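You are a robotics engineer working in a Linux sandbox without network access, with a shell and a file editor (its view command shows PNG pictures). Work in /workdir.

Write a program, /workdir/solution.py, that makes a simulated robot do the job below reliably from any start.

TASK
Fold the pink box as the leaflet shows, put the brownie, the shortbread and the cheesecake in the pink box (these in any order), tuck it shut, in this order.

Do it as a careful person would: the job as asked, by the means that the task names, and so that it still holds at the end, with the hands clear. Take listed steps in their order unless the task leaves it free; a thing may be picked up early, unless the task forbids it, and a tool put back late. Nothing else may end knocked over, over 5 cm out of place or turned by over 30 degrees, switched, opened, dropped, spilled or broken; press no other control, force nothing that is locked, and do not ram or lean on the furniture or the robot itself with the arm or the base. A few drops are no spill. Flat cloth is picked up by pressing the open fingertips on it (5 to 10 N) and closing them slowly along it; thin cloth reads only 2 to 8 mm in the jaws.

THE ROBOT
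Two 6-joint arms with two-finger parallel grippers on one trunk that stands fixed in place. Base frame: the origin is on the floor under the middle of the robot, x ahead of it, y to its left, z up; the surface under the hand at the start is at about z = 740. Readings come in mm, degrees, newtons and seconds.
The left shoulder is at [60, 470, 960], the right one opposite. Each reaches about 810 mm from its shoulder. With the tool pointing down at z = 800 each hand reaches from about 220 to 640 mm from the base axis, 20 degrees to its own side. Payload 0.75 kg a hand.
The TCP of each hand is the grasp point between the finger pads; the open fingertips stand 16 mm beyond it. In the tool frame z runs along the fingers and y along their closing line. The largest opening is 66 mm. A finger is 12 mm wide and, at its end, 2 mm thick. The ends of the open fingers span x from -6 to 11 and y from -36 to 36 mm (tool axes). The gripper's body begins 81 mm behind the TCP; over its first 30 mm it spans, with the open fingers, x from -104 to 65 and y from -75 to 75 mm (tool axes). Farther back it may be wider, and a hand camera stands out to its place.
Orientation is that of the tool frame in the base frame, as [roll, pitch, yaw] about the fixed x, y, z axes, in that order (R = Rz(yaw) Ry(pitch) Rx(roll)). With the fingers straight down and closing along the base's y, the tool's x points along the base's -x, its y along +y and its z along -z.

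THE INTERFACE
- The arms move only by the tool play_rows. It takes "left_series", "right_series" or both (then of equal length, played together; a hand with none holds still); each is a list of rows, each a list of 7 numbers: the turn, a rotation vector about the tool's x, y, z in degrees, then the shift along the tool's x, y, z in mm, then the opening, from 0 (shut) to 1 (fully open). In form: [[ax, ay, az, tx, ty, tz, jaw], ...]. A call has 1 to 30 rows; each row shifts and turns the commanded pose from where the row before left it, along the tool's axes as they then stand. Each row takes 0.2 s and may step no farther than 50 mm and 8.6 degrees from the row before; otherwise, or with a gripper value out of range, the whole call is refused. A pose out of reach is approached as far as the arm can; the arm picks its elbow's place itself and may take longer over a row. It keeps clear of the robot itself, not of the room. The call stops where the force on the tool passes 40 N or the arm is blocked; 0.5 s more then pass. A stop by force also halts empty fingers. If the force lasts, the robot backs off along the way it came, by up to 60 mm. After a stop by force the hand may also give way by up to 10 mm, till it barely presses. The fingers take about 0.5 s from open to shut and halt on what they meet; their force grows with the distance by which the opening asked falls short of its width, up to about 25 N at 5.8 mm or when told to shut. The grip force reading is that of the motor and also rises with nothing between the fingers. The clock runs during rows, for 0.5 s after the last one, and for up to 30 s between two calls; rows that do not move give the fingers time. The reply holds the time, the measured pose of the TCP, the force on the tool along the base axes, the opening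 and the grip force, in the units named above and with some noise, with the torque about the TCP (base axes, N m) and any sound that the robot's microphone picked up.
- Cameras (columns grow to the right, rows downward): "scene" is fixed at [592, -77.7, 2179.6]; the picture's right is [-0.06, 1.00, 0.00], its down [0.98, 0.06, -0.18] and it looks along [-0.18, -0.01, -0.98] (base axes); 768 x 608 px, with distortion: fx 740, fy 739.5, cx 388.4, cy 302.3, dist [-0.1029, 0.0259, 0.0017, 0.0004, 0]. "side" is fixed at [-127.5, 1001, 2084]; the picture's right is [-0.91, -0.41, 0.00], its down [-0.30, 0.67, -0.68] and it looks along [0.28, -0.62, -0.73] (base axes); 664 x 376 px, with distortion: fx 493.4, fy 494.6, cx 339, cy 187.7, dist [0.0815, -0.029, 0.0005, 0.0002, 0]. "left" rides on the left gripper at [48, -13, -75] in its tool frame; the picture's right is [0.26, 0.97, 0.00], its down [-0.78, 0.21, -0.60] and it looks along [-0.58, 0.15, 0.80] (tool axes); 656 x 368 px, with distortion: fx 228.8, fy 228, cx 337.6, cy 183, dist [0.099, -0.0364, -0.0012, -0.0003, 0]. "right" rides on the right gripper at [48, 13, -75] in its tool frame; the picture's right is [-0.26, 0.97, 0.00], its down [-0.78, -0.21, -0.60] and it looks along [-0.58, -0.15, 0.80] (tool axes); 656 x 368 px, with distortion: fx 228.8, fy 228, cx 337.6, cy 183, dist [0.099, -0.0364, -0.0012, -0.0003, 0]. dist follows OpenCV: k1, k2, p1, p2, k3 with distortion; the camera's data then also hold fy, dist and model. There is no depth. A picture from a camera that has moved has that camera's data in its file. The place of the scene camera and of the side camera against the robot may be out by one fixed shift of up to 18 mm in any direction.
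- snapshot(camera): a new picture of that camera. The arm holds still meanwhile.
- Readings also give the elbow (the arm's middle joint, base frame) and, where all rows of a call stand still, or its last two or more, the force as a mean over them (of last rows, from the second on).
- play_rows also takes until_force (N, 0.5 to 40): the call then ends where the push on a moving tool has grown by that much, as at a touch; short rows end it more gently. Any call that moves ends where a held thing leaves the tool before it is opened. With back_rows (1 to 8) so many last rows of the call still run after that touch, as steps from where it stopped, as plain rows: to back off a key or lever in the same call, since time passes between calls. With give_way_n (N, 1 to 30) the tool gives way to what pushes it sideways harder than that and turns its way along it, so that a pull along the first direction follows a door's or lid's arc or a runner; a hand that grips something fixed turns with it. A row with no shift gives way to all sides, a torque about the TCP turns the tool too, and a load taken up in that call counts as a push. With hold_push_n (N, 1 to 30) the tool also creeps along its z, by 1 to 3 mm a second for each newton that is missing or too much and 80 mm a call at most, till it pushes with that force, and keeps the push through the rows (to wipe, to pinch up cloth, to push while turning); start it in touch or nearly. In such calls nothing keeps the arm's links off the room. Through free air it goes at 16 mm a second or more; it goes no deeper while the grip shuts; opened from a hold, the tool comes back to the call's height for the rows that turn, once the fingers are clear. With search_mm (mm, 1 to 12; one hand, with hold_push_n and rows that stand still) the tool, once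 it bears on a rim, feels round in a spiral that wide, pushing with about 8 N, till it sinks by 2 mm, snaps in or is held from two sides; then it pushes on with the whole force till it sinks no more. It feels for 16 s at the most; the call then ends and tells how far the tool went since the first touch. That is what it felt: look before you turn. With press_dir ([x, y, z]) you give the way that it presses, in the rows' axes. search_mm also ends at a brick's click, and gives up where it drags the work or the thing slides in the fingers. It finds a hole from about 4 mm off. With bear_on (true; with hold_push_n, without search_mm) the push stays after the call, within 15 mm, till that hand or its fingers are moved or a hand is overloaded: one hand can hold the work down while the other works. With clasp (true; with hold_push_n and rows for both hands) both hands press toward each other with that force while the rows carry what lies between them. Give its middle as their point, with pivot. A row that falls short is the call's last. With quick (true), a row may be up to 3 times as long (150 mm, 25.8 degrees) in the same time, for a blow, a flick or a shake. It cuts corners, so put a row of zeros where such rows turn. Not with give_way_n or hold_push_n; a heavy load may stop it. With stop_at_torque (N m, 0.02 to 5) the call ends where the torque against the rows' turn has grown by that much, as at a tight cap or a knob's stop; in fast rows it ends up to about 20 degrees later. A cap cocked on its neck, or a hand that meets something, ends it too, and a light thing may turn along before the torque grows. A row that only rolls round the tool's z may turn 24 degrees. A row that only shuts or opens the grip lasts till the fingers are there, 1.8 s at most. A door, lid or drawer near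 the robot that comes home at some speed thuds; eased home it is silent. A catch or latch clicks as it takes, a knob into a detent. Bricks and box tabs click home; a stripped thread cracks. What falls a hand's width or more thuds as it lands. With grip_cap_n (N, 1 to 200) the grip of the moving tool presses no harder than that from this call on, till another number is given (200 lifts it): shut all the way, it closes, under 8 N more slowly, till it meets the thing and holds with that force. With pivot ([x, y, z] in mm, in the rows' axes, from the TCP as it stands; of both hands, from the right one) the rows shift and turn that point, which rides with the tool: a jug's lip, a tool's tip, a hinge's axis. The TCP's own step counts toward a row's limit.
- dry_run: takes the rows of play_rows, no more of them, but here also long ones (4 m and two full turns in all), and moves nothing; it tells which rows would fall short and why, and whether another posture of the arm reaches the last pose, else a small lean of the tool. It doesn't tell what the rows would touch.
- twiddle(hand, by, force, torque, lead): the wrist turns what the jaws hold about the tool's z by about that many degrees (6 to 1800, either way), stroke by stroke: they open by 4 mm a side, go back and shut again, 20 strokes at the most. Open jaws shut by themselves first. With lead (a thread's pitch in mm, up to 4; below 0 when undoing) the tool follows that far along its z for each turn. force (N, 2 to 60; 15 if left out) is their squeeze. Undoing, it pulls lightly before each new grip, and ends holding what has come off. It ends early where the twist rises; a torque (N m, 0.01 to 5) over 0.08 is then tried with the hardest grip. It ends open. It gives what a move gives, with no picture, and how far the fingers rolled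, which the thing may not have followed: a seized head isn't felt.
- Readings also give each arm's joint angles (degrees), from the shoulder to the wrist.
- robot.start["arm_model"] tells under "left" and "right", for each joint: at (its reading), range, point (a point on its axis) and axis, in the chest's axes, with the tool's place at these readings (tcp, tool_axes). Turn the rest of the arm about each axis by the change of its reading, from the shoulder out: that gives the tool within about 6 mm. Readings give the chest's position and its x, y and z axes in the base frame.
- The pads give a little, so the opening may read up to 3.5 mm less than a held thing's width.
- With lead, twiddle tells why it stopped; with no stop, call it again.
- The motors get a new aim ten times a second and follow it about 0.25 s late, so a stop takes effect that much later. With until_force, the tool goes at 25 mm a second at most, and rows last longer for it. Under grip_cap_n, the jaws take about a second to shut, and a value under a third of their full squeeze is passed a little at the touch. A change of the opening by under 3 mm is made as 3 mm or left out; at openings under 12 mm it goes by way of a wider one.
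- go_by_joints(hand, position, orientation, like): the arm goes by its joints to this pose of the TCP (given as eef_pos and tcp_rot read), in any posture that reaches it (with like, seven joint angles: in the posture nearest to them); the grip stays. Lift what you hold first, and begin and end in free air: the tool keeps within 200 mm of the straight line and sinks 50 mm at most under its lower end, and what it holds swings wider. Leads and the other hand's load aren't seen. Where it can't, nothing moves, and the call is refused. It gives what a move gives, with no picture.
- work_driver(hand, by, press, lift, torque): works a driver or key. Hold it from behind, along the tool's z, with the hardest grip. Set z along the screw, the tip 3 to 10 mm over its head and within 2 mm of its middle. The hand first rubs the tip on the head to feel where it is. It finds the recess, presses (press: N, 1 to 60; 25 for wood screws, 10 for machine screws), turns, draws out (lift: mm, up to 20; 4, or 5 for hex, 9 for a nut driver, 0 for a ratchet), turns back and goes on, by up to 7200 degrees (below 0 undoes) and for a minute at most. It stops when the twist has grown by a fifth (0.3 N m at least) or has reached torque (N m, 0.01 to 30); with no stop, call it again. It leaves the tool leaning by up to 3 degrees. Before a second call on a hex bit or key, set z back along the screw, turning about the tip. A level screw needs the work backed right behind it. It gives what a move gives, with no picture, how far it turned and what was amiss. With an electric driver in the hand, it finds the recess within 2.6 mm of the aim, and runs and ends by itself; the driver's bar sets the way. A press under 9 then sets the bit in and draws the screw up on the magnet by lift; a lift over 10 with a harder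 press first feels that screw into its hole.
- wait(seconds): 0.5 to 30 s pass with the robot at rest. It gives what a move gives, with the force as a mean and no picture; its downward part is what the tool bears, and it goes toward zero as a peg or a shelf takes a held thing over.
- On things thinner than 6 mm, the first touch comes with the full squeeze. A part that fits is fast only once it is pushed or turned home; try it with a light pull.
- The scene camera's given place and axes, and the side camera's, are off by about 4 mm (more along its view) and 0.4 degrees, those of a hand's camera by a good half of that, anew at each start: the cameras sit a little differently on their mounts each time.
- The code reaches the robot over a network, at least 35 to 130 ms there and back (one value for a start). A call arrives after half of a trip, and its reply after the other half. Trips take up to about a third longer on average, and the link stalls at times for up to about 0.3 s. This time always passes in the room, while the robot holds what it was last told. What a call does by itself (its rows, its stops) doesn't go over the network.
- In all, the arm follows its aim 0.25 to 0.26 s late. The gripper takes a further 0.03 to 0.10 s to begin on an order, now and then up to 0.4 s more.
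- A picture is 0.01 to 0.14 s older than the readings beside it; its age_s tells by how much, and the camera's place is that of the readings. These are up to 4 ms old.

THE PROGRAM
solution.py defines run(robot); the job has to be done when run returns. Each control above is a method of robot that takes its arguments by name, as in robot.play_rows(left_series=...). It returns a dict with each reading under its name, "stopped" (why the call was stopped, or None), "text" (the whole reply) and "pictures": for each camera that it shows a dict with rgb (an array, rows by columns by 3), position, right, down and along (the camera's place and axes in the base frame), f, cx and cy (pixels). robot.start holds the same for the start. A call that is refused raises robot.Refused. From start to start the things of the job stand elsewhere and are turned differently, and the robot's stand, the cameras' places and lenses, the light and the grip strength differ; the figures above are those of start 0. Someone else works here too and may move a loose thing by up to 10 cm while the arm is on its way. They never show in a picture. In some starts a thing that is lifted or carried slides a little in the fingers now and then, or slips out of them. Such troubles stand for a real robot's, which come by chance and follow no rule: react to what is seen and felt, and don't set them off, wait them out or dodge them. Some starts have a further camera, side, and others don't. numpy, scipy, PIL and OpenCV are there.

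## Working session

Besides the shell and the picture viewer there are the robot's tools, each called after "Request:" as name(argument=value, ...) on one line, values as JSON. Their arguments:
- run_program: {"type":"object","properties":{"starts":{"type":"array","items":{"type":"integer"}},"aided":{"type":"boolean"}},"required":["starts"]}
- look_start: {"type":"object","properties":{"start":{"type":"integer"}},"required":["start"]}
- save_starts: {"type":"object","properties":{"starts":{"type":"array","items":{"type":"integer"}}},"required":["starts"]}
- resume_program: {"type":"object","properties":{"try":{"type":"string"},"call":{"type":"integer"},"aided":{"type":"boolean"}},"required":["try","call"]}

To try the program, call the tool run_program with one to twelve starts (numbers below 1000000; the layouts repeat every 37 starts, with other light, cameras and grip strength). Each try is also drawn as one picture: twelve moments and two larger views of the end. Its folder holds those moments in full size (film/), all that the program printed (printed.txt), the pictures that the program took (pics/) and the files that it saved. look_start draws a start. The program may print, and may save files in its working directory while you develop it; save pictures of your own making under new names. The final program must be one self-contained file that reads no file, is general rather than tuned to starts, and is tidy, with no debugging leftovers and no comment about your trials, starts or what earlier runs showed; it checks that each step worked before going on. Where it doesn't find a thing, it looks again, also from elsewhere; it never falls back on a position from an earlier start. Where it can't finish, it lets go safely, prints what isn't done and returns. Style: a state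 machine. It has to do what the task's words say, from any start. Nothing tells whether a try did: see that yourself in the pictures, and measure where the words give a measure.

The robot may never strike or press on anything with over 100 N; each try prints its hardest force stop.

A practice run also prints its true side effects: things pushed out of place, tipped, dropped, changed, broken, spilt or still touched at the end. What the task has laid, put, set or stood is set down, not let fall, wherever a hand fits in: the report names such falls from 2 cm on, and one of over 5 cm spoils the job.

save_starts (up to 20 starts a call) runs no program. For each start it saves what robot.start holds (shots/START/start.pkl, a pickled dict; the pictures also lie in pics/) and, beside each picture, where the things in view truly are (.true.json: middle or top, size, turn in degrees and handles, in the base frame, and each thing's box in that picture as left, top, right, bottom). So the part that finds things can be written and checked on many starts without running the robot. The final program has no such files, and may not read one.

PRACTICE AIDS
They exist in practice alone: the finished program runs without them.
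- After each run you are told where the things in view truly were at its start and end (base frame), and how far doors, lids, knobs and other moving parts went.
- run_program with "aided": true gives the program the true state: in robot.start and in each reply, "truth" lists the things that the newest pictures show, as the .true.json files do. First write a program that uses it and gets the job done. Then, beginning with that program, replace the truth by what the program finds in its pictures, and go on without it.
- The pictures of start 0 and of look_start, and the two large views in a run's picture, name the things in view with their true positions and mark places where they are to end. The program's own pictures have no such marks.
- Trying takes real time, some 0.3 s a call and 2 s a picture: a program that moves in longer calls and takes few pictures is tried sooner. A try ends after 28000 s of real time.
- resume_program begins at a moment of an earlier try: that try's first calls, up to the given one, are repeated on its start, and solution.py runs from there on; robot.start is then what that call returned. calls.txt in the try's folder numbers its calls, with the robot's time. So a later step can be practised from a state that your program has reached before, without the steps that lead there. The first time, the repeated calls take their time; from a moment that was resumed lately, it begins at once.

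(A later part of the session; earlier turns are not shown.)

```bash
cd /workdir; cat src/f_motion.py; sed -n 1,260p src/g_strokes.py
```

```text
# ------------------------------------------------------------------------------------------------ doing a stroke
# A stroke is a function that moves the hands through `do`, in the frame of the thing worked on. It is first
# given a Rehearsal, which only checks reach and clearance, and then a Performance.
class Rehearsal:
    """Finds how much room a stroke leaves, in mm or the like, with its thing at `place`."""

    def __init__(self, rig, room, place, cake=None):
        self.left, self.right = rig.arms
        self.room, self.angles, self.place, self.other = room, room.angles, place, rig.other
        self.things = np.vstack([room.cake_points(but=cake), room.standing_card()]) if cake else room.cake_points()
        self.margin, self.arms, self.last, self.latched = np.inf, [], {}, False

    def move(self, arm, way, **_):
        if arm not in self.arms:
            self.arms.append(arm)
        for point in map(as_point, way):
            gap = self.last[arm].gap if point.gap is None else point.gap
            self.last[arm] = Point(point.pose, gap)
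            pose = self.place @ point.pose
            self.margin = min(self.margin, 3 * arm.room(pose))
            if self.margin > -20:
                points = hand_points(pose, gap)
                low = points[points[:, 2] < TABLE + 4, 0]
                self.margin = min(self.margin, self.room.off_fixtures(points), off_hand(self.things, pose, gap) + 6,
                                  low.min(initial=np.inf) - self.room.table_from + 15,
                                  3 * (points[:len(BODY_POINTS), 2].min() - TABLE) + 10)
            if self.other(arm) in self.last:
                other = self.last[self.other(arm)]
                self.margin = min(self.margin, off_hand(hand_points(other.pose, other.gap), point.pose, gap))

    def together(self, ways, **_):
        for arm, way in ways.items():
            self.move(arm, way)

    def reach(self, arm, point):
        self.move(arm, [point])

    def convey(self, arm, start, end):
        self.move(arm, [raised(start, 30), raised(end, 30)])

    def slide(self, arm, to):
        self.place = to
        self.move(arm, [self.last[arm]])

    def wait(self, seconds):
        pass

    def settle(self, arm, within=1.):
        pass

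    def bear(self, arm):
        pass

    def width(self, arm, expected):
        return expected

    def sees(self, arm, name):
        return True


class Performance:
    """Carries a stroke out on the thing at `place`."""

    def __init__(self, rig, room, place):
        self.rig, self.room, self.angles, self.place = rig, room, room.angles, place
        self.left, self.right = rig.arms
        self.wait, self.settle, self.bear = rig.wait, rig.settle, rig.bear

    @property
    def latched(self):
        return self.rig.clicks >= 2

    def placed(self, point):
        pose, gap, force = as_point(point)
        return Point(self.place @ pose, gap, self.place[:3, :3] @ force)

    def move(self, arm, way, **options):
        self.together({arm: way}, **options)

    def together(self, ways, **options):
        self.rig.move({arm: [self.placed(point) for point in way] for arm, way in ways.items()}, **options)

    def reach(self, arm, point):
        """Goes through free air to the point, and takes up what the soft joints miss it by."""
        travel(self.rig, self.room, arm, self.placed(point))
        arm.gain = 1.
        self.rig.settle(arm)
        self.rig.settle(arm, within=3)

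    def convey(self, arm, start, end):
        """Takes a held cake from above `start` to above `end`, no higher than what it passes asks for."""
        start, end = self.place @ start, self.place @ end
        cakes = [pose[:2, 3] for pose in self.room.cakes.values() if not np.allclose(pose, self.place)]
        walls, way = self.room.standing_card()[:, :2], []
        for pose in [start] + arm.swing(start, end, 3):
            over_cake = np.interp(norm(np.reshape(cakes, (-1, 2)) - pose[:2, 3], axis=1).min(initial=999),
                                  (95, 125), (33, 12))
            over_wall = np.interp(norm(walls - pose[:2, 3], axis=1).min(initial=999), (60, 100), (70, 0))
            way.append(raised(pose, min(start[2, 3], end[2, 3]) + max(over_cake, over_wall) - pose[2, 3]))
        self.rig.move({arm: way + [raised(end, 28)]}, step=20, turn=5, rest=1)
        self.rig.settle(arm, within=2)

    def slide(self, arm, to):
        """Slides the box, which the hand has hold of, over the table."""
        grip, hold, press = inv(self.place) @ arm.goal, inv(arm.pose) @ self.place, arm.aim.point.force
        aim = self.place
        for _ in range(3):
            last, aim = aim, to @ inv(self.place) @ aim
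            pull = .4 * norm(press) * unit(((aim - last) @ grip)[:3, 3])
            shares = sweep(0, 1, 10 / (1 + abs(place_of(inv(last) @ aim)[2])))[1:]
            way = [Point(between(last, aim, t) @ grip, None, press + pull) for t in shares]
            self.rig.move({arm: way}, step=14, turn=2.5, rest=1)
            self.room.box = self.place = on_table(*place_of(arm.pose @ hold))
            miss = place_of(inv(self.place) @ to)
            if norm(miss[:2]) < 5 and abs(miss[2]) < 1.5:
                break
        self.rig.move({arm: [Point(self.place @ grip, None, press)]}, step=8)

    def width(self, arm, expected):
        return arm.width

    def sees(self, arm, name):
        """Whether the hand's camera shows the cake still in its place. If it was missed there before and then found
        again from above, this view is a poor one and does not count."""
        spot = self.place[:2, 3]
        found = find_cake(self.rig.view(arm), name, spot, (16, 16), self.place[2, 3], least=.6)
        there = (found is not None and norm(found[:2, 3] - spot) < 6) or norm(self.room.missed_at - spot) < 5
        self.room.missed_at = np.zeros(2) if there else spot
        return there


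def obstacles(rig, room, arm):
    other = rig.other(arm)
    return np.vstack([room.standing_card(), room.cake_points(), hand_points(other.goal, other.width)])


def clearance(room, things, pose, gap):
    points = hand_points(pose, gap)
    return min(off_hand(things, pose, gap), room.off_fixtures(points), points[:, 2].min() - TABLE)


def travel(rig, room, arm, point, rest=1):
    """Takes the empty hand to a point by the lowest way that keeps it clear of everything."""
    things, (start, start_gap, _), (end, gap, _) = obstacles(rig, room, arm), arm.aim.point, point

    def away(pose, height, back):
        """Straight ways out of a pose: back along the fingers, then up."""
        way = [pose @ frame(-back * Z)]
        way.append(raised(way[0], max(0, TABLE + height - way[0][2, 3])))
        while arm.room(way[1]) < 1 and norm(way[1][:3, 3] - arm.shoulder) > 350:
            way[1] = frame(10 * unit(arm.shoulder - way[1][:3, 3])) @ way[1]
        return way

    def worst(corners, gaps):
        """Least clearance along a way; near its ends only what they have themselves is asked for."""
        least = np.inf
        for A, B, opening in zip(corners, corners[1:], gaps):
            for t in sweep(0, 1, 20 / (norm((B - A)[:3, 3]) + 20))[1:]:
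                pose = between(A, B, t)
                near = min(own + .4 * norm((pose - T)[:3, 3]) for T, own in ends)
                least = min(least, 3 * arm.room(pose), clearance(room, things, pose, opening) + max(0, 25 - near))
        return least

    ends = [(start, clearance(room, things, start, start_gap)), (end, clearance(room, things, end, gap))]
    ways = []
    for height, back in product((0, 60, 110, 170, 250, 330), (0, 45)):
        out, into = away(start, height, back), away(end, height, back)[::-1]
        if arm.ik(out[1]) is not None and arm.ik(into[0]) is not None:
            way = out + arm.swing(out[1], into[0]) + [into[1], end]
            gaps = [start_gap] * 2 + [gap] * (len(way) - 2)
            ways.append((worst([start] + way, gaps), way, gaps))
            if ways[-1][0] > min(22, 3 * arm.room(start) - 1, 3 * arm.room(end) - 1):
                break
    if not ways or max(way[0] for way in ways) < -3:
        raise Trouble('the %s hand has no free way' % arm.name)
    _, way, gaps = max(ways, key=lambda way: way[0])
    points = [Point(pose, opening) for pose, opening, before in zip(way, gaps, [start] + way)
              if not np.allclose(pose, before)]
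    slow = [Point(between(points[-2].pose if len(points) > 1 else start, end, t), gap) for t in (.5, .8)]
    rig.move({arm: points[:-1] + slow + [point]}, rest=rest)


# ------------------------------------------------------------------------------------------------ the strokes
HINGE = np.array([0, CARD / 2])
FIRM = 200                                      # a grip without a cap


def sprung(angle):
    """Where a crease comes to rest after it was held at this angle."""
    return .62 * angle - 4


def slope(angles, name):
    """A panel's angle to the table."""
    return sum(angles[part] for part in (('front', 'rim', 'inner') if name == 'inner' else (name,)))


def chain(*links):
    """The point that lies at the end of these (length, angle) links from a crease."""
    return HINGE + sum(polar(*link) for link in links)


def outer_face(angle):
    return polar(CARD / 2, angle - 90)


class Section:
    """Hand poses in an upright plane across a panel's crease, with the jaws closing in that plane.

    Points and forces are (outward, up) from the foot of the crease. `side` picks the way that the camera faces,
    and the fingers point `lean` degrees that way."""

    def __init__(self, name, along, side, lean=0.):
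        panel = PANELS[name]
        self.origin = panel.pivot * (1, 1, 0) + along * abs(panel.out[[1, 0, 2]])
        self.out, self.side, self.lean = panel.out, side, lean

    def at(self, point, tilt, gap, finger=0., force=(0, 0)):
        """The hand's top leans outward by `tilt`. The fingertip at `point` is `finger` outward of the middle."""
        pose = hand(self.origin + point[0] * self.out + point[1] * Z, heading(-self.out) - 90 * self.side,
                    self.lean, tilt * self.side, -finger * self.side)
        return Point(pose, gap, force[0] * self.out + force[1] * Z)

    def outer(self, point, tilt, gap, force=(0, 0)):
        return self.at(point, tilt, gap, gap / 2, force)

    def inner(self, point, tilt, gap, force=(0, 0)):
        return self.at(point, tilt, gap, -gap / 2, force)


def across_card(angles, name, spot, down, flip, slant):
    """Hand pose with the fingertips on both faces of a panel, at `spot` of the blank and pointing along `down`."""
    z, y = Rz(slant) @ np.r_[down, 0.], flip * Z
    return unfolded(angles)[name] @ frame((*spot, CARD / 2), np.stack([np.cross(y, z), y, z], 1)) @ frame(-4 * X)


def pinch(do, arm, at):
    """Pinches card. `at(lift, gap)` is the hand drawn back by `lift` from the pinch."""
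    do.reach(arm, at(32, 30))
    do.move(arm, [at(0, 30), at(0, 0)], step=10, rest=2, grip=FIRM)
    if do.width(arm, CARD) < .8:
        raise Trouble('the %s hand missed the card' % arm.name)


def let_go(do, arm, at):
    do.move(arm, [at(0, 0), at(0, 28), at(0, 28), at(0, 28), at(45, 28)], step=12)


def on_wall(do, name, along, side, lean):
    """A pinch from above on a standing wall."""
    cut, angle = Section(name, along, side, lean), do.angles[name]
    return lambda lift, gap: cut.at(chain((27 + lift, angle)), 90 - angle, gap)


def pin(do, arm, pose, gap, force):
    do.reach(arm, Point(raised(pose, 12), gap))
    do.move(arm, [raised(pose, 1), Point(pose, gap, -force * Z)], step=4)
    do.bear(arm)


def unpin(do, arm, pose):
    do.move(arm, [pose, raised(pose, 7), raised(pose, 14)], step=7)


def drag(do, spot, looks, lean, to):
    """Slides the blank under the open fingertips."""
    pose = hand((*spot, CARD), looks, lean)
    pin(do, do.right, pose, WIDE, 13)
    do.slide(do.right, to)
    unpin(do, do.right, pose)


def swivel(do, lean):
    """Turns the flat blank square to the table, about the left hand's fingertips."""
    def pivot():
        return hand((0, 0, CARD), -60 - place_of(do.place)[2], lean)

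    pin(do, do.left, pivot(), 0, 11)
    drag(do, (-210, -30), 0, 0, on_table(*do.place[:2, 3], 90))
    unpin(do, do.left, pivot())


def carry(do, arm, name, along, side, lean, to):
    """Slides the box by one of its walls."""
    at = on_wall(do, name, along, side, lean)
    pinch(do, arm, at)
    do.slide(arm, to)
    let_go(do, arm, at)


def prise(do, name, along, side, lean):
    """Lifts a low panel's edge: one finger pins the card behind the crease, the other bears on the cut edge,
    and the hand rocks back over the first. It stops before that finger slides into the crease, where it would jam."""
    arm, cut, flat = do.right, Section(name, along, side, lean), slope(do.angles, name) < 5
    width = INNER if name == 'inner' else PANELS[name].width
    span, press, top = min(64, width + 16), 20, 44 if flat else 36 if name == 'inner' else 28
    level, grip, gap = np.degrees(CARD / span), 12 if flat else 9, width + (1.5 if flat else -2)

    def pinning(tilt, gap, force=(0, 0), lift=0, held=span):
        return cut.at((width - span - 3, CARD + lift), tilt, gap, -held / 2, force)

    do.reach(arm, cut.outer((width + 8, 12), 6, span))
    do.move(arm, [cut.outer((width + 8, 1), 6, span), cut.outer((width + 8, 0), 6, span, (0, -3)),
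                  cut.outer((width - 3, 0), 6, span, (-3, -3)), pinning(level, span, (-3, -6)),
                  pinning(level, span, (-3, -press))], step=4)
    do.bear(arm)
    tilts = [level] * 3 + list(sweep(level, -.75, .25)) if flat else sweep(level, 1, .25)
    do.move(arm, [pinning(tilt, gap, (-6, -press)) for tilt in tilts], grip=grip)
    for tilt in sweep(-12, -top, 8):
        do.bear(arm)
        held = do.width(arm, span - 3) - 1
        do.move(arm, [pinning(tilt, gap, (-6, -press), held=held)], turn=4, rest=12 * flat,
                grip=np.interp(tilt, (-36, -12), (3, grip)))
        if do.width(arm, span) < width + (4.5 if tilt < -30 else 2):
            break
    do.wait(8)
    do.move(arm, [pinning(tilt, gap, (0, -6), held=held), pinning(tilt, WIDE, (0, -3)), pinning(tilt, WIDE, (0, -3)),
                  pinning(tilt, WIDE, lift=6), pinning(tilt / 2, WIDE, lift=50)], step=12, grip=FIRM)


def scoop(do, name, along, side, lean, slant, top):
    """Slips a finger under a lifted edge, `slant` steeper than the panel, pinches the panel and bends it to `top`."""
    arm, cut, start = do.right, Section(name, along, side, lean), max(10, slope(do.angles, name))
    entry, span = min(85, start + slant), np.interp(slant, (30, 50), (32, 44))
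    lag = 5 if name == 'inner' else np.interp(start, (10, 25), (.3 * slant, 0))      # a short grip leaves it slanted

    def edge(angle):
        if name != 'inner':
            return chain((PANELS[name].width, angle))
        front = np.interp(angle, (start, top - lag), (0, 6))
        return chain((WALL, front), (RIM, (angle + front) / 2), (INNER, angle)) - (WALL + RIM, 0)

    lip = edge(start) + outer_face(start)
    depth = min(24, (lip[1] - min(2.5, lip[1] / 4)) / sin(entry))
    inside, z = lip - polar(depth, entry) + (-3, .5)

    def under(out, gap, lift=0.):
        return cut.outer((out, z + lift), 90 - entry, gap)

    def holding(angle, gap=0, lift=0):
        return cut.at(edge(angle - lag) - polar(depth, angle) + (0, lift), 90 - angle, gap)

    do.reach(arm, under(lip[0] + 11, span, 12))
    do.move(arm, [under(lip[0] + 11, span), under(lip[0] + 4, span)], step=4)
    do.settle(arm)
    do.move(arm, [under(inside, span)] + [under(inside, gap) for gap in sweep(span, 20, 2)], step=4, grip=FIRM)
    do.move(arm, [Point(between(under(inside, 20).pose, holding(entry).pose, t), max(0, 20 - 26 * t))
                  for t in sweep(.1, 1, .1)], step=10, rest=2)
    if do.width(arm, CARD) < .8:
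        raise Trouble('the %s slipped out of the pinch' % name)
    do.move(arm, [holding(angle) for angle in sweep(entry, top, 5)], step=10)
    do.wait(10)
    rest = sprung(top - lag) + lag - (8 if name == 'inner' else 0)
    do.move(arm, [holding(angle) for angle in sweep(top - 7, rest, 7)]
            + [holding(rest, 26), holding(rest, 26), holding(rest, 26, 45)], step=14)


def flatten(do, name, along, side, lean):
    """Lays a standing wing nearly flat on the lid, so that it springs back no farther than upright."""
    arm, cut, press = do.right, Section(name, along, side, lean), 20
    inside = np.clip(56.5 - PANELS[name].width * cos(do.angles[name]), 38, 52)

    def pinning(tilt, gap, force=press, lift=0):
        return cut.inner((-inside, CARD + lift), -tilt, gap, (0, -force))

    way = [pinning(tilt, min(WIDE, inside * gap))
           for tilt, gap in ((15, 1.3), (26, 1.2), (34, 1.08), (38, .89), (37, .72), (32, .6), (22, .51))]
    do.reach(arm, pinning(3, WIDE, 0, 14))
    do.move(arm, [pinning(3, WIDE, 0, 1), pinning(3, WIDE, press - 5)], step=4, grip=FIRM)
    for part in (way[:1], way[1:3], way[3:5]):
        do.move(arm, part, turn=3, rest=1)
        do.bear(arm)
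    do.move(arm, way[5:], turn=2, rest=3)
    do.wait(10)
    do.move(arm, [pinning(tilt, inside * gap, press - 5) for tilt, gap in ((32, .6), (35, .8), (32, 1.1))]
            + [pinning(20, WIDE, press - 5), pinning(12, WIDE, 0), pinning(12, WIDE, 0, 10), pinning(12, WIDE, 0, 55)],
            step=12)


def turn_ear(do, name, flip, slant, top):
    """Pinches an ear from above and swings it in to `top`."""
    u, v = PANELS[name].out[0], PANELS[PANELS[name].parent].out[1]

    def holding(angle, lift=0, gap=0):
        spot = (u * 137, v * (123 + lift))
        return Point(across_card({**do.angles, name: angle}, name, spot, (0, -v), flip, slant), gap)

    pinch(do, do.right, partial(holding, do.angles[name]))
    do.move(do.right, [holding(angle) for angle in sweep(do.angles[name], top, 6)], step=12)
    do.wait(10)
    do.move(do.right, [holding(angle) for angle in sweep(top - 7, sprung(top), 7)], step=14)
    let_go(do, do.right, partial(holding, sprung(top)))


def steadied(do, stroke, across):
    """Does a stroke with the right hand while the left one holds the base down."""
    pose = hand((22, across, CARD), 180, 24)
    pin(do, do.left, pose, WIDE, 14)
    stroke(do)
    unpin(do, do.left, pose)
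    do.move(do.left, [raised(pose, 70)])


def lift_front(do):
    """Lifts the front wall off the table by the standing inner wall."""
    cut = Section('front', 68, -1, 8)
    start, bend, top, rest = do.angles['front'], do.angles['rim'] + do.angles['inner'], 50, 23

    def holding(front, inner, lift=0, gap=0, force=(0, 0)):
        return cut.at(chain((WALL + RIM, front), (INNER - 22 + lift, inner)), 90 - inner, gap, 0, force)

    pinch(do, do.left, partial(holding, start, start + bend))
    do.move(do.left, [holding(front, np.interp(front, (start, top), (start + bend, 102)), force=polar(3, front + 90))
                      for front in sweep(start, top, 5)], step=10)
    do.wait(4)
    let_go(do, do.left, partial(holding, rest, rest + bend))
    return rest


def on_rim(along, z, force=0, u=105):
    """The shut right hand, with a finger's flank level over the rim of the front wall."""
    return Point(hand((u, along, z), 270, 0, 61), 0, -force * Z)


def bear_on_rim(do, along):
    do.reach(do.right, on_rim(along, 105, u=20))
    do.move(do.right, [on_rim(along, 80, u=90)])
    do.reach(do.right, on_rim(along, 70))
    do.move(do.right, [on_rim(along, 60), on_rim(along, 57, 10)], step=3, rest=3)


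def leave_rim(do, along):
    do.move(do.right, [on_rim(along, z) for z in (54, 62, 80)], step=4)


def press_rim(do, along):
    """Presses the rolled front wall down till its tabs click home."""
    bear_on_rim(do, along)
    for force in (26, 33, 28, 35):
        if not do.latched:
```

```bash
cd /workdir; cat src/h_job.py
```

```text
# ------------------------------------------------------------------------------------------------ the job
# Where the arms work best on each part: the middle of the base (x, y), and where and how the hand meets the crease.
Fold = namedtuple('Fold', 'station along side goal top')
FOLDS = {'far side': Fold((325, -200), -55, 1, 79, 140), 'near side': Fold((460, -200), -55, -1, 79, 140),
         'inner': Fold((362, -290), 0, -1, 60, 140), 'far wing': Fold((345, -20), -245, 1, 87, 138),
         'flap': Fold((365, -25), 0, 1, 53, 110), 'near wing': Fold((460, -30), -240, -1, 87, 138)}
TURN_STATION, EAR_STATION, LOCK_STATION = (395, -85), (380, -225), (385, -90)
LID_STATION, FILL_STATION = (400, -15), (370, 20)
SIDES = 'far side', 'near side'
KEEP_CLEAR = 190                                # cakes must lie beyond this y while the box is folded
SHELF = {'cheesecake': (33, -39), 'shortbread': (33, 39), 'brownie': (-30, 8)}         # their places in the box
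ENOUGH, AMPLE = 5, 16                           # margins of a rehearsal


class Job:
    """The state machine. A state's method returns True when its step is seen to be done; otherwise it has made one
    stroke toward that and is entered again."""

    def __init__(self, robot):
        self.rig, self.room = Rig(robot), Room()
        self.left, self.right = self.rig.arms
        self.eyes = Eyes(self.rig, self.room)
        self.visits, self.strokes, self.locked = Counter(), Counter(), False
        ears = ['far back ear', 'near back ear', 'near front ear', 'far front ear']
        self.states = {
            'survey the table': self.eyes.survey,
            'calibrate the arms': self.eyes.calibrate,
            'set the cakes aside': self.set_cakes_aside,
            'lay the blank straight': self.lay_straight,
            **{'raise the ' + name: partial(self.raise_panel, name) for name in SIDES},
            **{'turn in the ' + name: partial(self.turn_in, name) for name in ears},
            'raise the inner wall': partial(self.raise_panel, 'inner'),
            'lock the front wall': self.lock,
            **{'raise the ' + name: partial(self.raise_panel, name) for name in ('far wing', 'flap', 'near wing')},
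            **{'square the ' + name: partial(self.square, name) for name in ears[1::-1]},
            'raise the back wall': self.raise_back,
            **{'put in the ' + name: partial(self.put_in, name) for name in CAKES},
            'tuck the box shut': self.shut}
        self.state = next(iter(self.states))

    def run(self):
        names = list(self.states)
        while self.state and self.visits[self.state] < 24:
            self.visits[self.state] += 1
            try:
                if self.states[self.state]():
                    print('Done:', self.state)
                    self.state = dict(zip(names, names[1:])).get(self.state)
            except (Trouble, self.rig.robot.Refused) as trouble:
                print('Trouble (%s): %s' % (self.state, trouble))
                self.recover()
        self.recover(park=True)
        if self.state:
            print('Not done:', ', '.join(names[names.index(self.state):]))

    def recover(self, park=False):
        """Each hand lets go and draws back into free air."""
        for arm in self.rig.arms:
            try:
                if clearance(self.room, obstacles(self.rig, self.room, arm), arm.pose, arm.width) < 30:
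                    gap, back = min(WIDE, arm.width + 22) if arm.width > .8 else 0, arm.pose @ frame(-45 * Z)
                    self.rig.move({arm: [Point(arm.pose, gap)]}, step=8, rest=3, grip=FIRM)
                    self.rig.move({arm: [back, raised(back, 25)]}, step=10, rest=2)
                    arm.resume()
                if park:
                    self.eyes.park(arm)
            except (Trouble, self.rig.robot.Refused) as trouble:
                print('Trouble in drawing back: %s' % trouble)

    def look(self, arm, name, along=0.):
        self.eyes.look(arm, name, along)
        if self.locked and self.room.angles['front'] < 75:
            self.state = 'lock the front wall'
            raise Trouble('the front wall has come open')

    # -------------------------------------------------------------------------------------------- choosing strokes
    def rehearse(self, stroke, place, cake=None):
        rehearsal = Rehearsal(self.rig, self.room, place, cake)
        stroke(rehearsal)
        return rehearsal

    def choose(self, strokes, place):
        """The first of these strokes that has ample room with the box at `place`, or else the one with most."""
        best = (-np.inf, None)
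        for stroke in strokes:
            best = max(best, (self.rehearse(stroke, place).margin, stroke), key=lambda choice: choice[0])
            if best[0] >= AMPLE:
                break
        return best

    def off_leaflet(self, place):
        return self.room.off_leaflet(apply(place, card_points(self.room.angles)))

    def perform(self, stroke, place, cake=None):
        first = self.rehearse(stroke, place, cake).arms[0]
        self.eyes.park(self.rig.other(first))
        stroke(Performance(self.rig, self.room, place))

    def walls(self):
        return [name for name in SIDES if self.room.angles[name] > 60]

    def stationed(self, strokes, station):
        """The stroke to make if the box stands well for it; otherwise the box is moved and None is returned.
        The box can be turned only by a wall."""
        margin, stroke = self.choose(strokes, self.room.box)
        margin = min(margin, self.off_leaflet(self.room.box) + 4)
        turn = 90 if self.walls() else place_of(self.room.box)[2]
        astray = place_of(self.room.box) - (*station, turn)
        if margin >= ENOUGH and norm(astray[:2]) < (45 if margin >= AMPLE else 35) and abs(wrap(astray[2])) < 9:
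            return stroke
        best = (-np.inf, None)
        for shift in sorted(product(range(-72, 73, 12), repeat=2), key=norm):
            place = on_table(*np.add(station, shift), turn)
            if AMPLE - norm(shift) / 8 > best[0]:
                room = min(AMPLE, self.choose(strokes, place)[0], self.off_leaflet(place))
                best = max(best, (room - norm(shift) / 8, place), key=lambda choice: choice[0])
        astray = place_of(inv(best[1]) @ self.room.box)
        if abs(astray[2]) < 8 and norm(astray[:2]) < (25 if margin >= ENOUGH else 7) and margin > -3:
            return stroke
        self.move_box(best[1])
        return None

    def move_box(self, to):
        flat = self.room.angles['back'] < 15
        ways = [partial(carry, arm=arm, name=name, along=along, side=FOLDS[name].side * arm.side, lean=lean, to=to)
                for arm in self.rig.arms[::-1 if flat else 1] for name in self.walls()[::-1]
                for lean in (0, 12, 25) for along in ((-40, -65, 0) if flat else (30,))]
        if flat and (not ways or norm((to - self.room.box)[:3, 3]) > 30):
            shifted = frame(to[:3, 3], self.room.box[:3, :3])
            ways += [partial(drag, spot=spot, looks=looks, lean=lean, to=shifted)
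                     for lean, looks in ((0, -90), (20, -30), (35, -45)) for spot in ((-50, -15), (-50, 25))]
        margin, stroke = self.choose(ways, self.room.box)
        if margin < -3:
            raise Trouble('the box cannot be moved')
        self.perform(stroke, self.room.box)

    def work(self, strokes, station, expect):
        """Makes one of the strokes, or first moves the box. `expect` holds the angles that it should leave."""
        stroke = self.stationed(strokes, station)
        if stroke:
            self.strokes[self.state] += 1
            try:
                self.perform(stroke, self.room.box)
            finally:
                self.room.expected = expect

    def reached(self, angle, goal, usual):
        """A crease that stays short of its goal after the usual number of strokes is let off a little."""
        return angle >= goal - 2 * max(0, self.strokes[self.state] + 1 - usual)

    # -------------------------------------------------------------------------------------------- folding
    def lay_straight(self):
        self.look(self.right, 'base')
        if self.reached(-abs(wrap(place_of(self.room.box)[2] - 90)), -6, 2):
            return True
        self.work([partial(swivel, lean=lean) for lean in (32, 20)], TURN_STATION, {})

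    def raise_panel(self, name):
        fold = FOLDS[name]
        self.look(self.right, name, fold.along)
        angle = self.room.angles[name] + (self.room.angles['rim'] if name == 'inner' else 0)
        if angle > 45 and self.reached(angle, fold.goal, 7 if 'wing' in name else 4):
            return True
        where, made = dict(name=name, along=fold.along, side=fold.side), self.strokes[self.state]
        if angle < (22 if made < 3 else 27 if made % 2 else 11):          # a stubborn edge gets both strokes by turns
            strokes, expect = [partial(prise, **where)], {name: 22}
        elif 'wing' in name and angle > 55:
            strokes, expect = [partial(flatten, **where)], {name: 90}
        else:
            strokes = [partial(scoop, slant=slant, top=fold.top, **where) for slant in (32, 43, 55)]
            expect = {'inner': 60, 'rim': 4} if name == 'inner' else {name: sprung(fold.top) - 2}
        self.work([partial(stroke, lean=lean) for stroke in strokes for lean in (0, 8, 16)], fold.station, expect)

    @staticmethod
    def ear_strokes(name, top):
        return [partial(turn_ear, name=name, flip=flip, slant=slant, top=top)
                for slant in (0, 8, -8, 16, -16) for flip in (1, -1)]

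    def turn_in(self, name):
        self.look(self.right, name)
        if self.reached(self.room.angles[name], 72, 2):
            return True
        self.work(self.ear_strokes(name, 143), EAR_STATION, {name: 80})

    def square(self, name):
        """The back wall closes over the back ears only if they stand square."""
        self.look(self.right, name)
        if self.reached(self.room.angles[name], 86.5, 2):
            return True
        self.work([partial(steadied, stroke=stroke, across=-42 if 'near' in name else 42)
                   for stroke in self.ear_strokes(name, 154)], LID_STATION, {name: 90})

    def lock(self):
        self.locked = False
        self.look(self.left if self.room.box[1, 3] > LOCK_STATION[1] - 50 else self.right, 'front')
        strokes = self.strokes[self.state]
        if self.room.angles['front'] < 75:
            self.rig.clicks = 0
            self.work([lock_front], LOCK_STATION, {**ROLLED, 'near side': 88, 'far side': 88})
        elif self.rig.clicks < 2 and strokes < 7:
            self.work([partial(press_rim, along=(0, 45, -45)[strokes % 3])], LOCK_STATION, {})
        else:
            self.locked = True
        return self.locked

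    def raise_back(self):
        self.look(self.right, 'lid')
        back, lid = self.room.angles['back'], self.room.angles['lid']
        if back + lid > 24:
            return True
        if lid_point(back, lid)[1] < 11:
            stroke, expect = lift_lid, {'back': 8, 'lid': -2}
        else:
            stroke, expect = raise_back, {'back': 35, 'lid': -1}
        self.work([partial(steadied, stroke=stroke, across=0)], LID_STATION, expect)

    # -------------------------------------------------------------------------------------------- the cakes
    def cake_strokes(self, name, arm, places, most=np.inf):
        """Yields (awkwardness, stroke) for each way to take a cake to the first of `places(grasp)` that has room."""
        cake = self.room.cakes[name]
        for awkwardness, grasp, gap in cake_grasps(name):
            if awkwardness > most:
                return
            stroke = partial(move_cake, arm=arm, name=name, grasp=grasp, gap=gap)
            if arm.room(cake @ grasp) > 1 and self.rehearse(partial(stroke, to=cake), cake, name).margin > 4:
                for to in places:
                    if self.rehearse(partial(stroke, to=to), cake, name).margin > 4:
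                        yield awkwardness, partial(stroke, to=to)
                        break

    def handy(self, name):
        return any(self.cake_strokes(name, self.left, [self.room.cakes[name]], most=15))

    def set_aside(self, name):
        """The stroke that takes a cake to free table near the left arm, or at least nearer, and its awkwardness."""
        cake, others = self.room.cakes[name], np.vstack([self.room.cake_points(but=name), self.eyes.blank_points()])
        for extra, arm, ys in (0, self.left, range(KEEP_CLEAR + 20, 400, 20)), (200, self.right, range(-60, 60, 20)):
            outward = heading(cake[:3, 3] - arm.shoulder)
            spots = [np.array([x, y, TABLE]) for x, y in product(range(340, 560, 20), ys)]
            spots = [spot for spot in spots if norm((others - spot)[:, :2], axis=1).min() > 72]
            near = cake[:3, 3] if arm is self.left else self.left.shoulder
            spots.sort(key=lambda spot: norm(spot - near) + 1500 * self.eyes.cluttered(spot))
            places = [frame(spot, Rz(heading(spot - arm.shoulder) - outward) @ cake[:3, :3]) for spot in spots[:25]]
            for awkwardness, stroke in self.cake_strokes(name, arm, places):
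                return awkwardness + extra, stroke
            nearer = frame(Rz(outward) @ (-60, 0, 0)) @ cake
            for hook in cake_hooks(name, outward - place_of(cake)[2]):
                stroke = partial(draw_cake, arm=arm, name=name, hook=hook, to=nearer)
                if norm(cake[:3, 3] - arm.shoulder) > 600 and self.rehearse(stroke, cake, name).margin > 4:
                    return 100 + extra, stroke
        return np.inf, None

    def make_cake_stroke(self, name, stroke):
        if stroke is None:
            raise Trouble('the %s cannot be taken' % name)
        self.perform(stroke, self.room.cakes[name], name)
        self.room.cakes[name] = stroke.keywords['to']

    def set_cakes_aside(self):
        todo = [name for name, cake in self.room.cakes.items() if cake[1, 3] < KEEP_CLEAR or not self.handy(name)]
        if not todo:
            return True
        name = min(todo, key=lambda name: self.set_aside(name)[0])
        self.eyes.look_at_cake(name)
        self.make_cake_stroke(name, self.set_aside(name)[1])
        self.eyes.look_at_cake(name, close=False)

    def inside(self, name):
        return abs(apply(inv(self.room.box) @ self.room.cakes[name], shell(cake_block(name), 100))[:, :2]).max() < 82

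    def put_in(self, name):
        self.look(self.left, 'base')
        if not self.stationed([partial(brace_front)], FILL_STATION):
            return False
        self.eyes.look_at_cake(name, close=not self.inside(name))
        if self.inside(name):
            return True
        places = [self.room.box @ frame((*SHELF[name], CARD), Rz(turn))
                  for turn in (range(0, 360, 90) if name == 'brownie' else (90, 270))]
        stroke = next(self.cake_strokes(name, self.left, places, most=30), None) or self.set_aside(name)
        self.make_cake_stroke(name, stroke[1])

    # -------------------------------------------------------------------------------------------- closing
    def shut(self):
        self.look(self.left, 'flap')
        angles = self.room.angles
        down = angles['back'] + angles['lid']
        if down > 177 or (down > 172 and self.strokes[self.state] > 3):
            return True
        if down > 166:
            self.work([press_lid], FILL_STATION, {'back': 89, 'lid': 91, 'flap': 87})
        elif down > 80:
            self.work([tuck], np.add(FILL_STATION, (0, 25)), {'back': 87, 'lid': 86, 'flap': 90})
        else:
            self.work([bend_lid], FILL_STATION, {'back': 53, 'lid': 47})


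def run(robot):
    Job(robot).run()
```

```bash
cd /workdir; cat dev/pr.py; python3 dev/pr.py 'near side' 096 | cut -c1-200; python3 dev/pr.py 'far side' 096 | cut -c1-200
```

```text
import sys,re; sys.path.insert(0,'/workdir/dev'); from lg import *
for f in sorted(sum((glob.glob(f'/workdir/runs/{r}*/dyn.pkl') for r in sys.argv[2:]),[])):
    D={d['n']:d for d in pickle.load(open(f,'rb'))}; L=open(f.replace('dyn.pkl','dbg.txt')).read().split('\n')
    for i,l in enumerate(L):
        m=re.match(r'\s*> (\d+) \d+s prise (\w+ side|\w+ wing|inner|flap)',l)
        if m and re.search(sys.argv[1],m.group(2)):
            n0=int(m.group(1)); nx=next((x for x in L[i+1:] if 'look' in x),''); n1=int(nx.split()[1]) if nx else n0+25; t='pink box '+TN[m.group(2)]; out=[]; last=None
            for n in range(n0+1,n1):
                d=D.get(n)
                if d and d['arms']['right']['gf']>4:
                    z=d['arms']['right']['goal'][2,2]
                    if last is not None and abs(z-last)<1e-4: out.pop()
                    last=z; out.append('%.0f:%.0f'%(d['arms']['right']['w'],d['truth'].get(t,{}).get('now',-1)))
            print(f.split('/')[-2][9:],m.group(2)[:6],' '.join(out),'->',re.search(SH[m.group(2)]+r'=(-?\d+)',nx).group(1) if SH[m.group(2)]+'=' in nx else '?')
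63 near s 58:4 57:17 57:27 56:36 55:45 53:53 -> 28
64 near s 62:4 62:18 61:28 58:37 56:46 54:55 -> 29
67 near s 65:4 64:18 63:29 -> 14
67 near s 60:15 59:32 57:42 56:52 54:62 51:72 -> 40
68 near s 60:4 59:18 58:27 57:37 55:45 54:54 -> 29
92 near s 59:5 58:18 58:27 57:37 56:46 -> 29
93 near s 65:4 64:18 63:29 57:37 56:46 54:54 -> 28
94 near s 61:4 60:17 59:27 58:36 56:46 -> 28
95 near s 62:5 62:19 60:28 56:37 55:46 54:54 -> 29
96 near s 62:4 61:18 60:28 57:36 56:45 54:53 -> 28
97 near s 58:4 58:17 57:27 56:36 55:45 -> 21
98 near s 64:4 63:18 62:28 59:38 55:44 -> 26
99 near s 61:5 60:18 59:28 55:36 54:44 -> 22
63 far si 65:4 64:18 63:29 61:39 54:44 -> 18
63 far si 62:19 60:37 58:48 56:58 52:68 -> 44
64 far si 66:4 64:18 63:29 58:37 55:44 -> 24
67 far si 65:3 64:18 63:28 -> 10
67 far si 64:12 63:28 61:39 59:49 51:50 -> 31
68 far si 64:4 64:18 62:29 61:39 -> 19
92 far si 66:4 64:18 63:29 57:35 56:44 -> 21
93 far si 65:3 64:18 63:28 -> 11
93 far si 63:13 62:30 60:41 58:51 51:56 50:64 -> 35
94 far si 66:4 64:18 63:28 -> 11
94 far si 65:12 63:30 61:40 59:51 52:56 50:64 -> 35
95 far si 65:3 65:18 64:28 -> 11
95 far si 65:13 63:30 62:41 59:52 56:61 50:66 -> 36
96 far si 65:3 64:18 63:28 56:35 -> 15
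96 far si 65:16 62:34 61:44 58:55 55:65 50:72 -> 39
97 far si 65:3 64:18 63:28 62:39 -> 17
97 far si 61:18 59:36 57:46 55:57 51:65 -> 34
98 far si 65:3 64:18 64:28 54:33 -> 16
98 far si 63:16 61:34 59:45 56:56 54:66 50:74 -> 41
99 far si 65:4 64:18 63:28 55:34 -> 16
99 far si 62:17 60:35 59:45 57:55 50:61 -> 31
```

```bash
cd /workdir; sed -n 260,500p src/g_strokes.py
```

```text
        if not do.latched:
            do.move(do.right, [on_rim(along, 51, force)], step=3, rest=20)
    leave_rim(do, along)


def lock_front(do):
    """Raises the front wall, rolls the inner wall over it and presses the tabs into their slots."""
    left, right, cut = do.left, do.right, Section('front', 68, -1, 10)

    def under(front, force=0):
        return cut.outer(chain((46, front)) + outer_face(front), 38, WIDE, polar(force, front + 90))

    def rolling(bend):
        """One fingertip stays low behind the front wall while the other one takes the inner wall round."""
        rim, low, push = (np.interp(bend, (64, 106, 140), part) for part in ((3, 8, 18), (36, 35, 29), (2, 4, 6)))
        across = (2, low) - chain((WALL, 89), (RIM, 89 + rim), (34, 89 + bend)) - outer_face(89 + bend)
        return cut.outer((2, low), max(0, -heading(across)), norm(across), (-2, -push))

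    def closing(gap, force=0):
        return cut.at((-3.1, 30), 0, gap, 0, (0, -force))

    def squeezing(gap, lift=0):
        return Section('front', 66, -1, 24).at((-3.1, 28 + lift), 0, gap)

    base, bent = hand((-39, -30, CARD), -6, 24), do.angles['rim'] + do.angles['inner']
    pin(do, right, base, 33, 16)
    if do.angles['front'] < 60:
        front = do.angles['front'] if do.angles['front'] > 18 else lift_front(do)
        beside = polar(58, front) + (12, -16)
        beside[1] = max(1, beside[1])
        do.reach(left, cut.outer(beside + (15, 15), 38, WIDE))
        do.move(left, [cut.outer(beside + (6, 0), 38, WIDE), under(front - 8)]
                + [under(angle, 3) for angle in sweep(front - 3, 89, 4)], step=8)
    else:
        do.reach(left, cut.outer((14, 56), 38, WIDE))
        do.move(left, [cut.outer((10, 46), 38, WIDE), under(89, 3)], step=6)
    do.move(left, [cut.outer((2, z), 54, WIDE, (-2, 0)) for z in (45, 36)], step=4, turn=4, rest=2, grip=FIRM)
    do.move(left, [rolling(bend) for bend in sweep(max(55, min(bent, 110) - 10), 146, 5)], step=4, turn=3, rest=3)
    do.wait(5)
    do.move(left, [closing(0, 4)], step=3, rest=6)
    for _ in range(4):
        if do.width(left, 8) > 8.4:
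            do.wait(8)
        if do.width(left, 8) > 11:                                # the squeeze dies away as the card gives
            do.move(left, [closing(do.width(left, 8) + 4, 4), closing(0, 4)], rest=6)
    if not 5 < do.width(left, 8) < 12:
        do.move(left, [closing(WIDE), cut.at((-20, 100), 20, WIDE)], step=8, rest=2)
        raise Trouble('the inner wall did not roll over')
    do.move(left, [closing(18), squeezing(18), squeezing(0)], turn=3, rest=10)
    unpin(do, right, base)
    do.move(right, [raised(base, 95)])
    bear_on_rim(do, -45)
    for _ in range(3):
        if not do.latched:
            do.move(right, [on_rim(-45, 52, 28)], step=3, rest=4)
            for grip in (12, 8, 5, 3):                            # the lighter the pinch, the farther the wall sinks
                do.move(left, [squeezing(0)], rest=15, grip=grip)
            do.move(right, [on_rim(-45, 51, 33)], step=3, rest=8)
    do.move(left, [squeezing(WIDE)], rest=3)
    if not do.latched:
        do.wait(6)
    do.move(left, [squeezing(WIDE, 60)], step=12)
    leave_rim(do, -45)


def lid_point(back, lid, along=LID):
    """A point of the lid's outer face, in a section across the back wall's crease."""
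    return chain((WALL, back), (along, back + lid)) + outer_face(back + lid)


def lift_lid(do):
    """Lifts the flat lid by a wing, so that a finger can get under it."""
    def holding(back, lift=0, gap=0, force=0):
        pose = across_card({**do.angles, 'back': back, 'lid': 0}, 'near wing', (-250, 108 + lift), (0, -1), -1, 22)
        return Point(pose, gap, force * np.array([sin(back) - 2 * cos(back), 0, 2 * sin(back) + cos(back)]))

    pinch(do, do.right, partial(holding, do.angles['back'] + .8 * do.angles['lid']))
    do.move(do.right, [holding(back, force=1) for back in sweep(do.angles['back'], 45, 3)], step=14)
    do.wait(8)
    do.move(do.right, [holding(back) for back in sweep(45, 14, 4)], step=14)
    let_go(do, do.right, partial(holding, 14))


def raise_back(do):
    """Pushes the lid and the back wall up from below, a little past upright."""
    cut, start = Section('back', 0, 1, -8), do.angles['back'] + .8 * do.angles['lid']

    def under(back, away=(0, 0)):
        out, up = lid_point(back, 0) - polar(20, max(45, back))
        return cut.outer(np.add((out, max(4, up)), away), 45, WIDE)

    do.reach(do.right, under(start, (46, 8)))
    do.move(do.right, [under(start, (40, 0)), under(start)], step=10)
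    do.move(do.right, [under(back) for back in sweep(start, 96, 3)], step=14)
    do.wait(10)
    do.move(do.right, [under(back) for back in sweep(92, 36, 4)] + [under(36, (50, -15))], step=14)


def front_stick(point, force=(0, 0), tilt=45):
    """The shut left hand, reaching in over the front wall."""
    return Section('front', 0, -1, 10).at(point, tilt, 0, 2, force)


def brace_front(do):
    do.reach(do.left, front_stick((12, 30)))
    do.move(do.left, [front_stick((3.4, 28))], step=4)


def unbrace_front(do):
    do.move(do.left, [front_stick((14, 32)), front_stick((68, 70))], step=10)


def bend_lid(do):
    """Brings the lid nearly down once, so that it stays bent over."""
    cut, start = Section('back', 0, 1, -8), do.angles['back'] + .8 * do.angles['lid']

    def behind(back, lid, away=(0, 0)):
        tilt = np.interp(lid, (40, 80), (46, 40))
        return cut.at(lid_point(back, lid) - polar(25, max(116 - tilt, back + lid)) + away, tilt, 0, -2)

    brace_front(do)
    do.reach(do.right, behind(start, 0, (40, 0)))
    do.move(do.right, [behind(back, 0) for back in sweep(start - 2, 88, 3)], step=12)
    do.move(do.right, [behind(88, lid) for lid in sweep(0, 60, 2)], step=10)
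    unbrace_front(do)
    do.move(do.right, [behind(88, lid) for lid in sweep(60, 82, 2)], step=10)
    do.wait(10)
    do.move(do.right, [behind(88, lid) for lid in sweep(80, 0, 3)] + [behind(88, 0, (35, 10))], step=12)


def tuck(do):
    """The right hand sits astride the back corner and brings the lid down; the left one folds the flap inside."""
    left, right, cut = do.left, do.right, Section('back', 0, 1, -8)
    flap, top = do.angles['flap'], 112

    def astride(lid, away=(0, 0)):
        low, along = np.array([CARD / 2, 43.]), polar(1, 90 + lid)
        to_hinge = low - lid_point(90, lid, 0)
        high = (to_hinge @ along + np.sqrt((to_hinge @ along) ** 2 - to_hinge @ to_hinge + WIDE ** 2)) * along
        push = (-2 * (lid > 58), 0)
        return cut.outer(low + away, min(50, 180 - heading(high - to_hinge)), WIDE, push)

    def on_flap(lid, bend, away=(0, 0)):
        out, up = chain((WALL, 90), (LID, 90 + lid), (33, 90 + lid + bend)) + outer_face(90 + lid + bend)
        return front_stick(np.add((-out - 2 * 96.6, up), away), (-.05 * (bend - flap) * (not any(away)), 0))

    def lower(lids, step):
        do.move(right, [astride(lid) for lid in lids], step=step)
        do.settle(right)

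    brace_front(do)
    do.reach(right, astride(0, (85, 0)))
    do.move(right, [astride(0, (30, 0))], step=8)
    lower([0, *sweep(44, 58, 2)], 6)
    unbrace_front(do)
    lower(sweep(58, 71, 1), 6)
    do.move(left, [on_flap(71, flap, (45, 15))], step=20)
    do.move(left, [on_flap(71, flap, (10, 8))], step=10, rest=2)
    do.settle(left)
    do.move(left, [on_flap(71, bend) for bend in sweep(flap, top, 5)], step=4, rest=2)
    lids = sweep(72, 78, 1)
    do.together({left: [on_flap(lid, top) for lid in lids], right: [astride(lid) for lid in lids]}, step=10)
    lower([78], 6)
    lower(sweep(79, 83, 1), 6)
    do.move(left, [on_flap(78, top, away) for away in ((6, 2), (28, 14), (60, 50))], step=5)
    do.move(right, [astride(83, away)._replace(force=(0, 0, 0)) for away in ((10, 15), (40, 70))], step=8)


def press_lid(do):
    """Presses the lid down level with the rim."""
    def at(z):
        return front_stick((-25, z), tilt=20)

    do.reach(do.left, at(90))
    do.move(do.left, [at(70), at(51)], step=4, rest=10)
    do.move(do.left, [at(60), at(95)], step=6)


def cake_grasps(name):
    """Ways to take a cake, as (awkwardness, hand pose in the cake's frame, opening), the plainest first."""
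    length, width, _ = CAKES[name]
    choices = product(range(0, 360, 90 if length == width else 180), (0, 8, -8),
                      (0, 15, 30, 40, 46, -15, -30, -38), (0, 10, -10))
    for awkwardness, turn, skew, lean, along in sorted(
            (max(lean, -1.3 * lean) + 2 * abs(skew) + 1.5 * abs(along), turn, skew, lean, along)
            for turn, skew, lean, along in choices):
        tip = Rz(turn) @ (along * X + 10 * sin(lean) * Rz(skew) @ X) + 3.5 * Z
        yield awkwardness, hand(tip, turn + skew, lean), WIDE if skew else min(WIDE, width + 16)


def hover(do, arm, name, point):
    do.reach(arm, point)
    if not do.sees(arm, name):
        raise Trouble('the %s is no longer there' % name)


def move_cake(do, arm, name, grasp, gap, to):
    """Takes a cake in a light grip, carries it low and sets it down at `to`."""
    width, goal = CAKES[name][1], inv(do.place) @ to @ grasp
    hover(do, arm, name, Point(raised(grasp, 34), gap))
    do.move(arm, [grasp], step=8, rest=1)
    do.move(arm, [Point(grasp, width + 7)] * 7 + [Point(grasp, 0)], rest=12, grip=3)
    try:
        do.convey(arm, grasp, goal)
        held = do.width(arm, width) > width - 13
        if held:
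            do.move(arm, [raised(goal, 8), raised(goal, .5)], step=6, rest=2)
    except Trouble:
        do.convey(arm, inv(do.place) @ arm.goal, grasp)
        do.move(arm, [grasp, Point(grasp, gap), raised(grasp, 60)], step=8)
        raise
    if not held:
        raise Trouble('the %s slipped out of the fingers' % name)
    do.move(arm, [Point(raised(goal, .5), width + 8)], rest=3)
    do.move(arm, [raised(goal, 25), raised(goal, 75)], step=14)


def cake_hooks(name, outward):
    """Poses of the shut hand (cake's frame) just behind a cake, as seen along the heading `outward`, and last,
    for where the arm does not reach that far, lightly on its top."""
    own, height = shell(cake_block(name), 4), CAKES[name][2]
    for deep, lean, swerve, aside in product((11, 7), (30, 40, 50), (0, 15, -15), (0, 10, -10, 20, -20, 28, -28)):
        looks = outward + swerve
        poses = [hand(Rz(looks) @ (ahead, aside, height - deep), looks, lean) for ahead in range(75, -10, -3)]
        yield from [pose for pose, nearer in zip(poses, poses[1:]) if off_hand(own, nearer, 0) < 3.5][:1]
    for ahead, lean in product((0, -10), (40, 45)):
        yield hand(Rz(outward) @ (ahead, 0, height - 1), outward, lean)


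def draw_cake(do, arm, name, hook, to):
    """Draws a cake that lies too far off for a sure grip over the table, toward `to`."""
    shift = (inv(do.place) @ to)[:3, 3]
    hover(do, arm, name, Point(raised(frame(.5 * shift) @ hook, 30), WIDE))
    do.reach(arm, Point(raised(hook, 22), 0))
    do.move(arm, [hook], step=5, rest=1)
    do.settle(arm, within=2)
    do.move(arm, [Point(frame(share * shift) @ hook, 0, -4 * Z) for share in (0, 1.2)], step=3)
    do.move(arm, [raised(frame(shift) @ hook, 25)], step=5)
```

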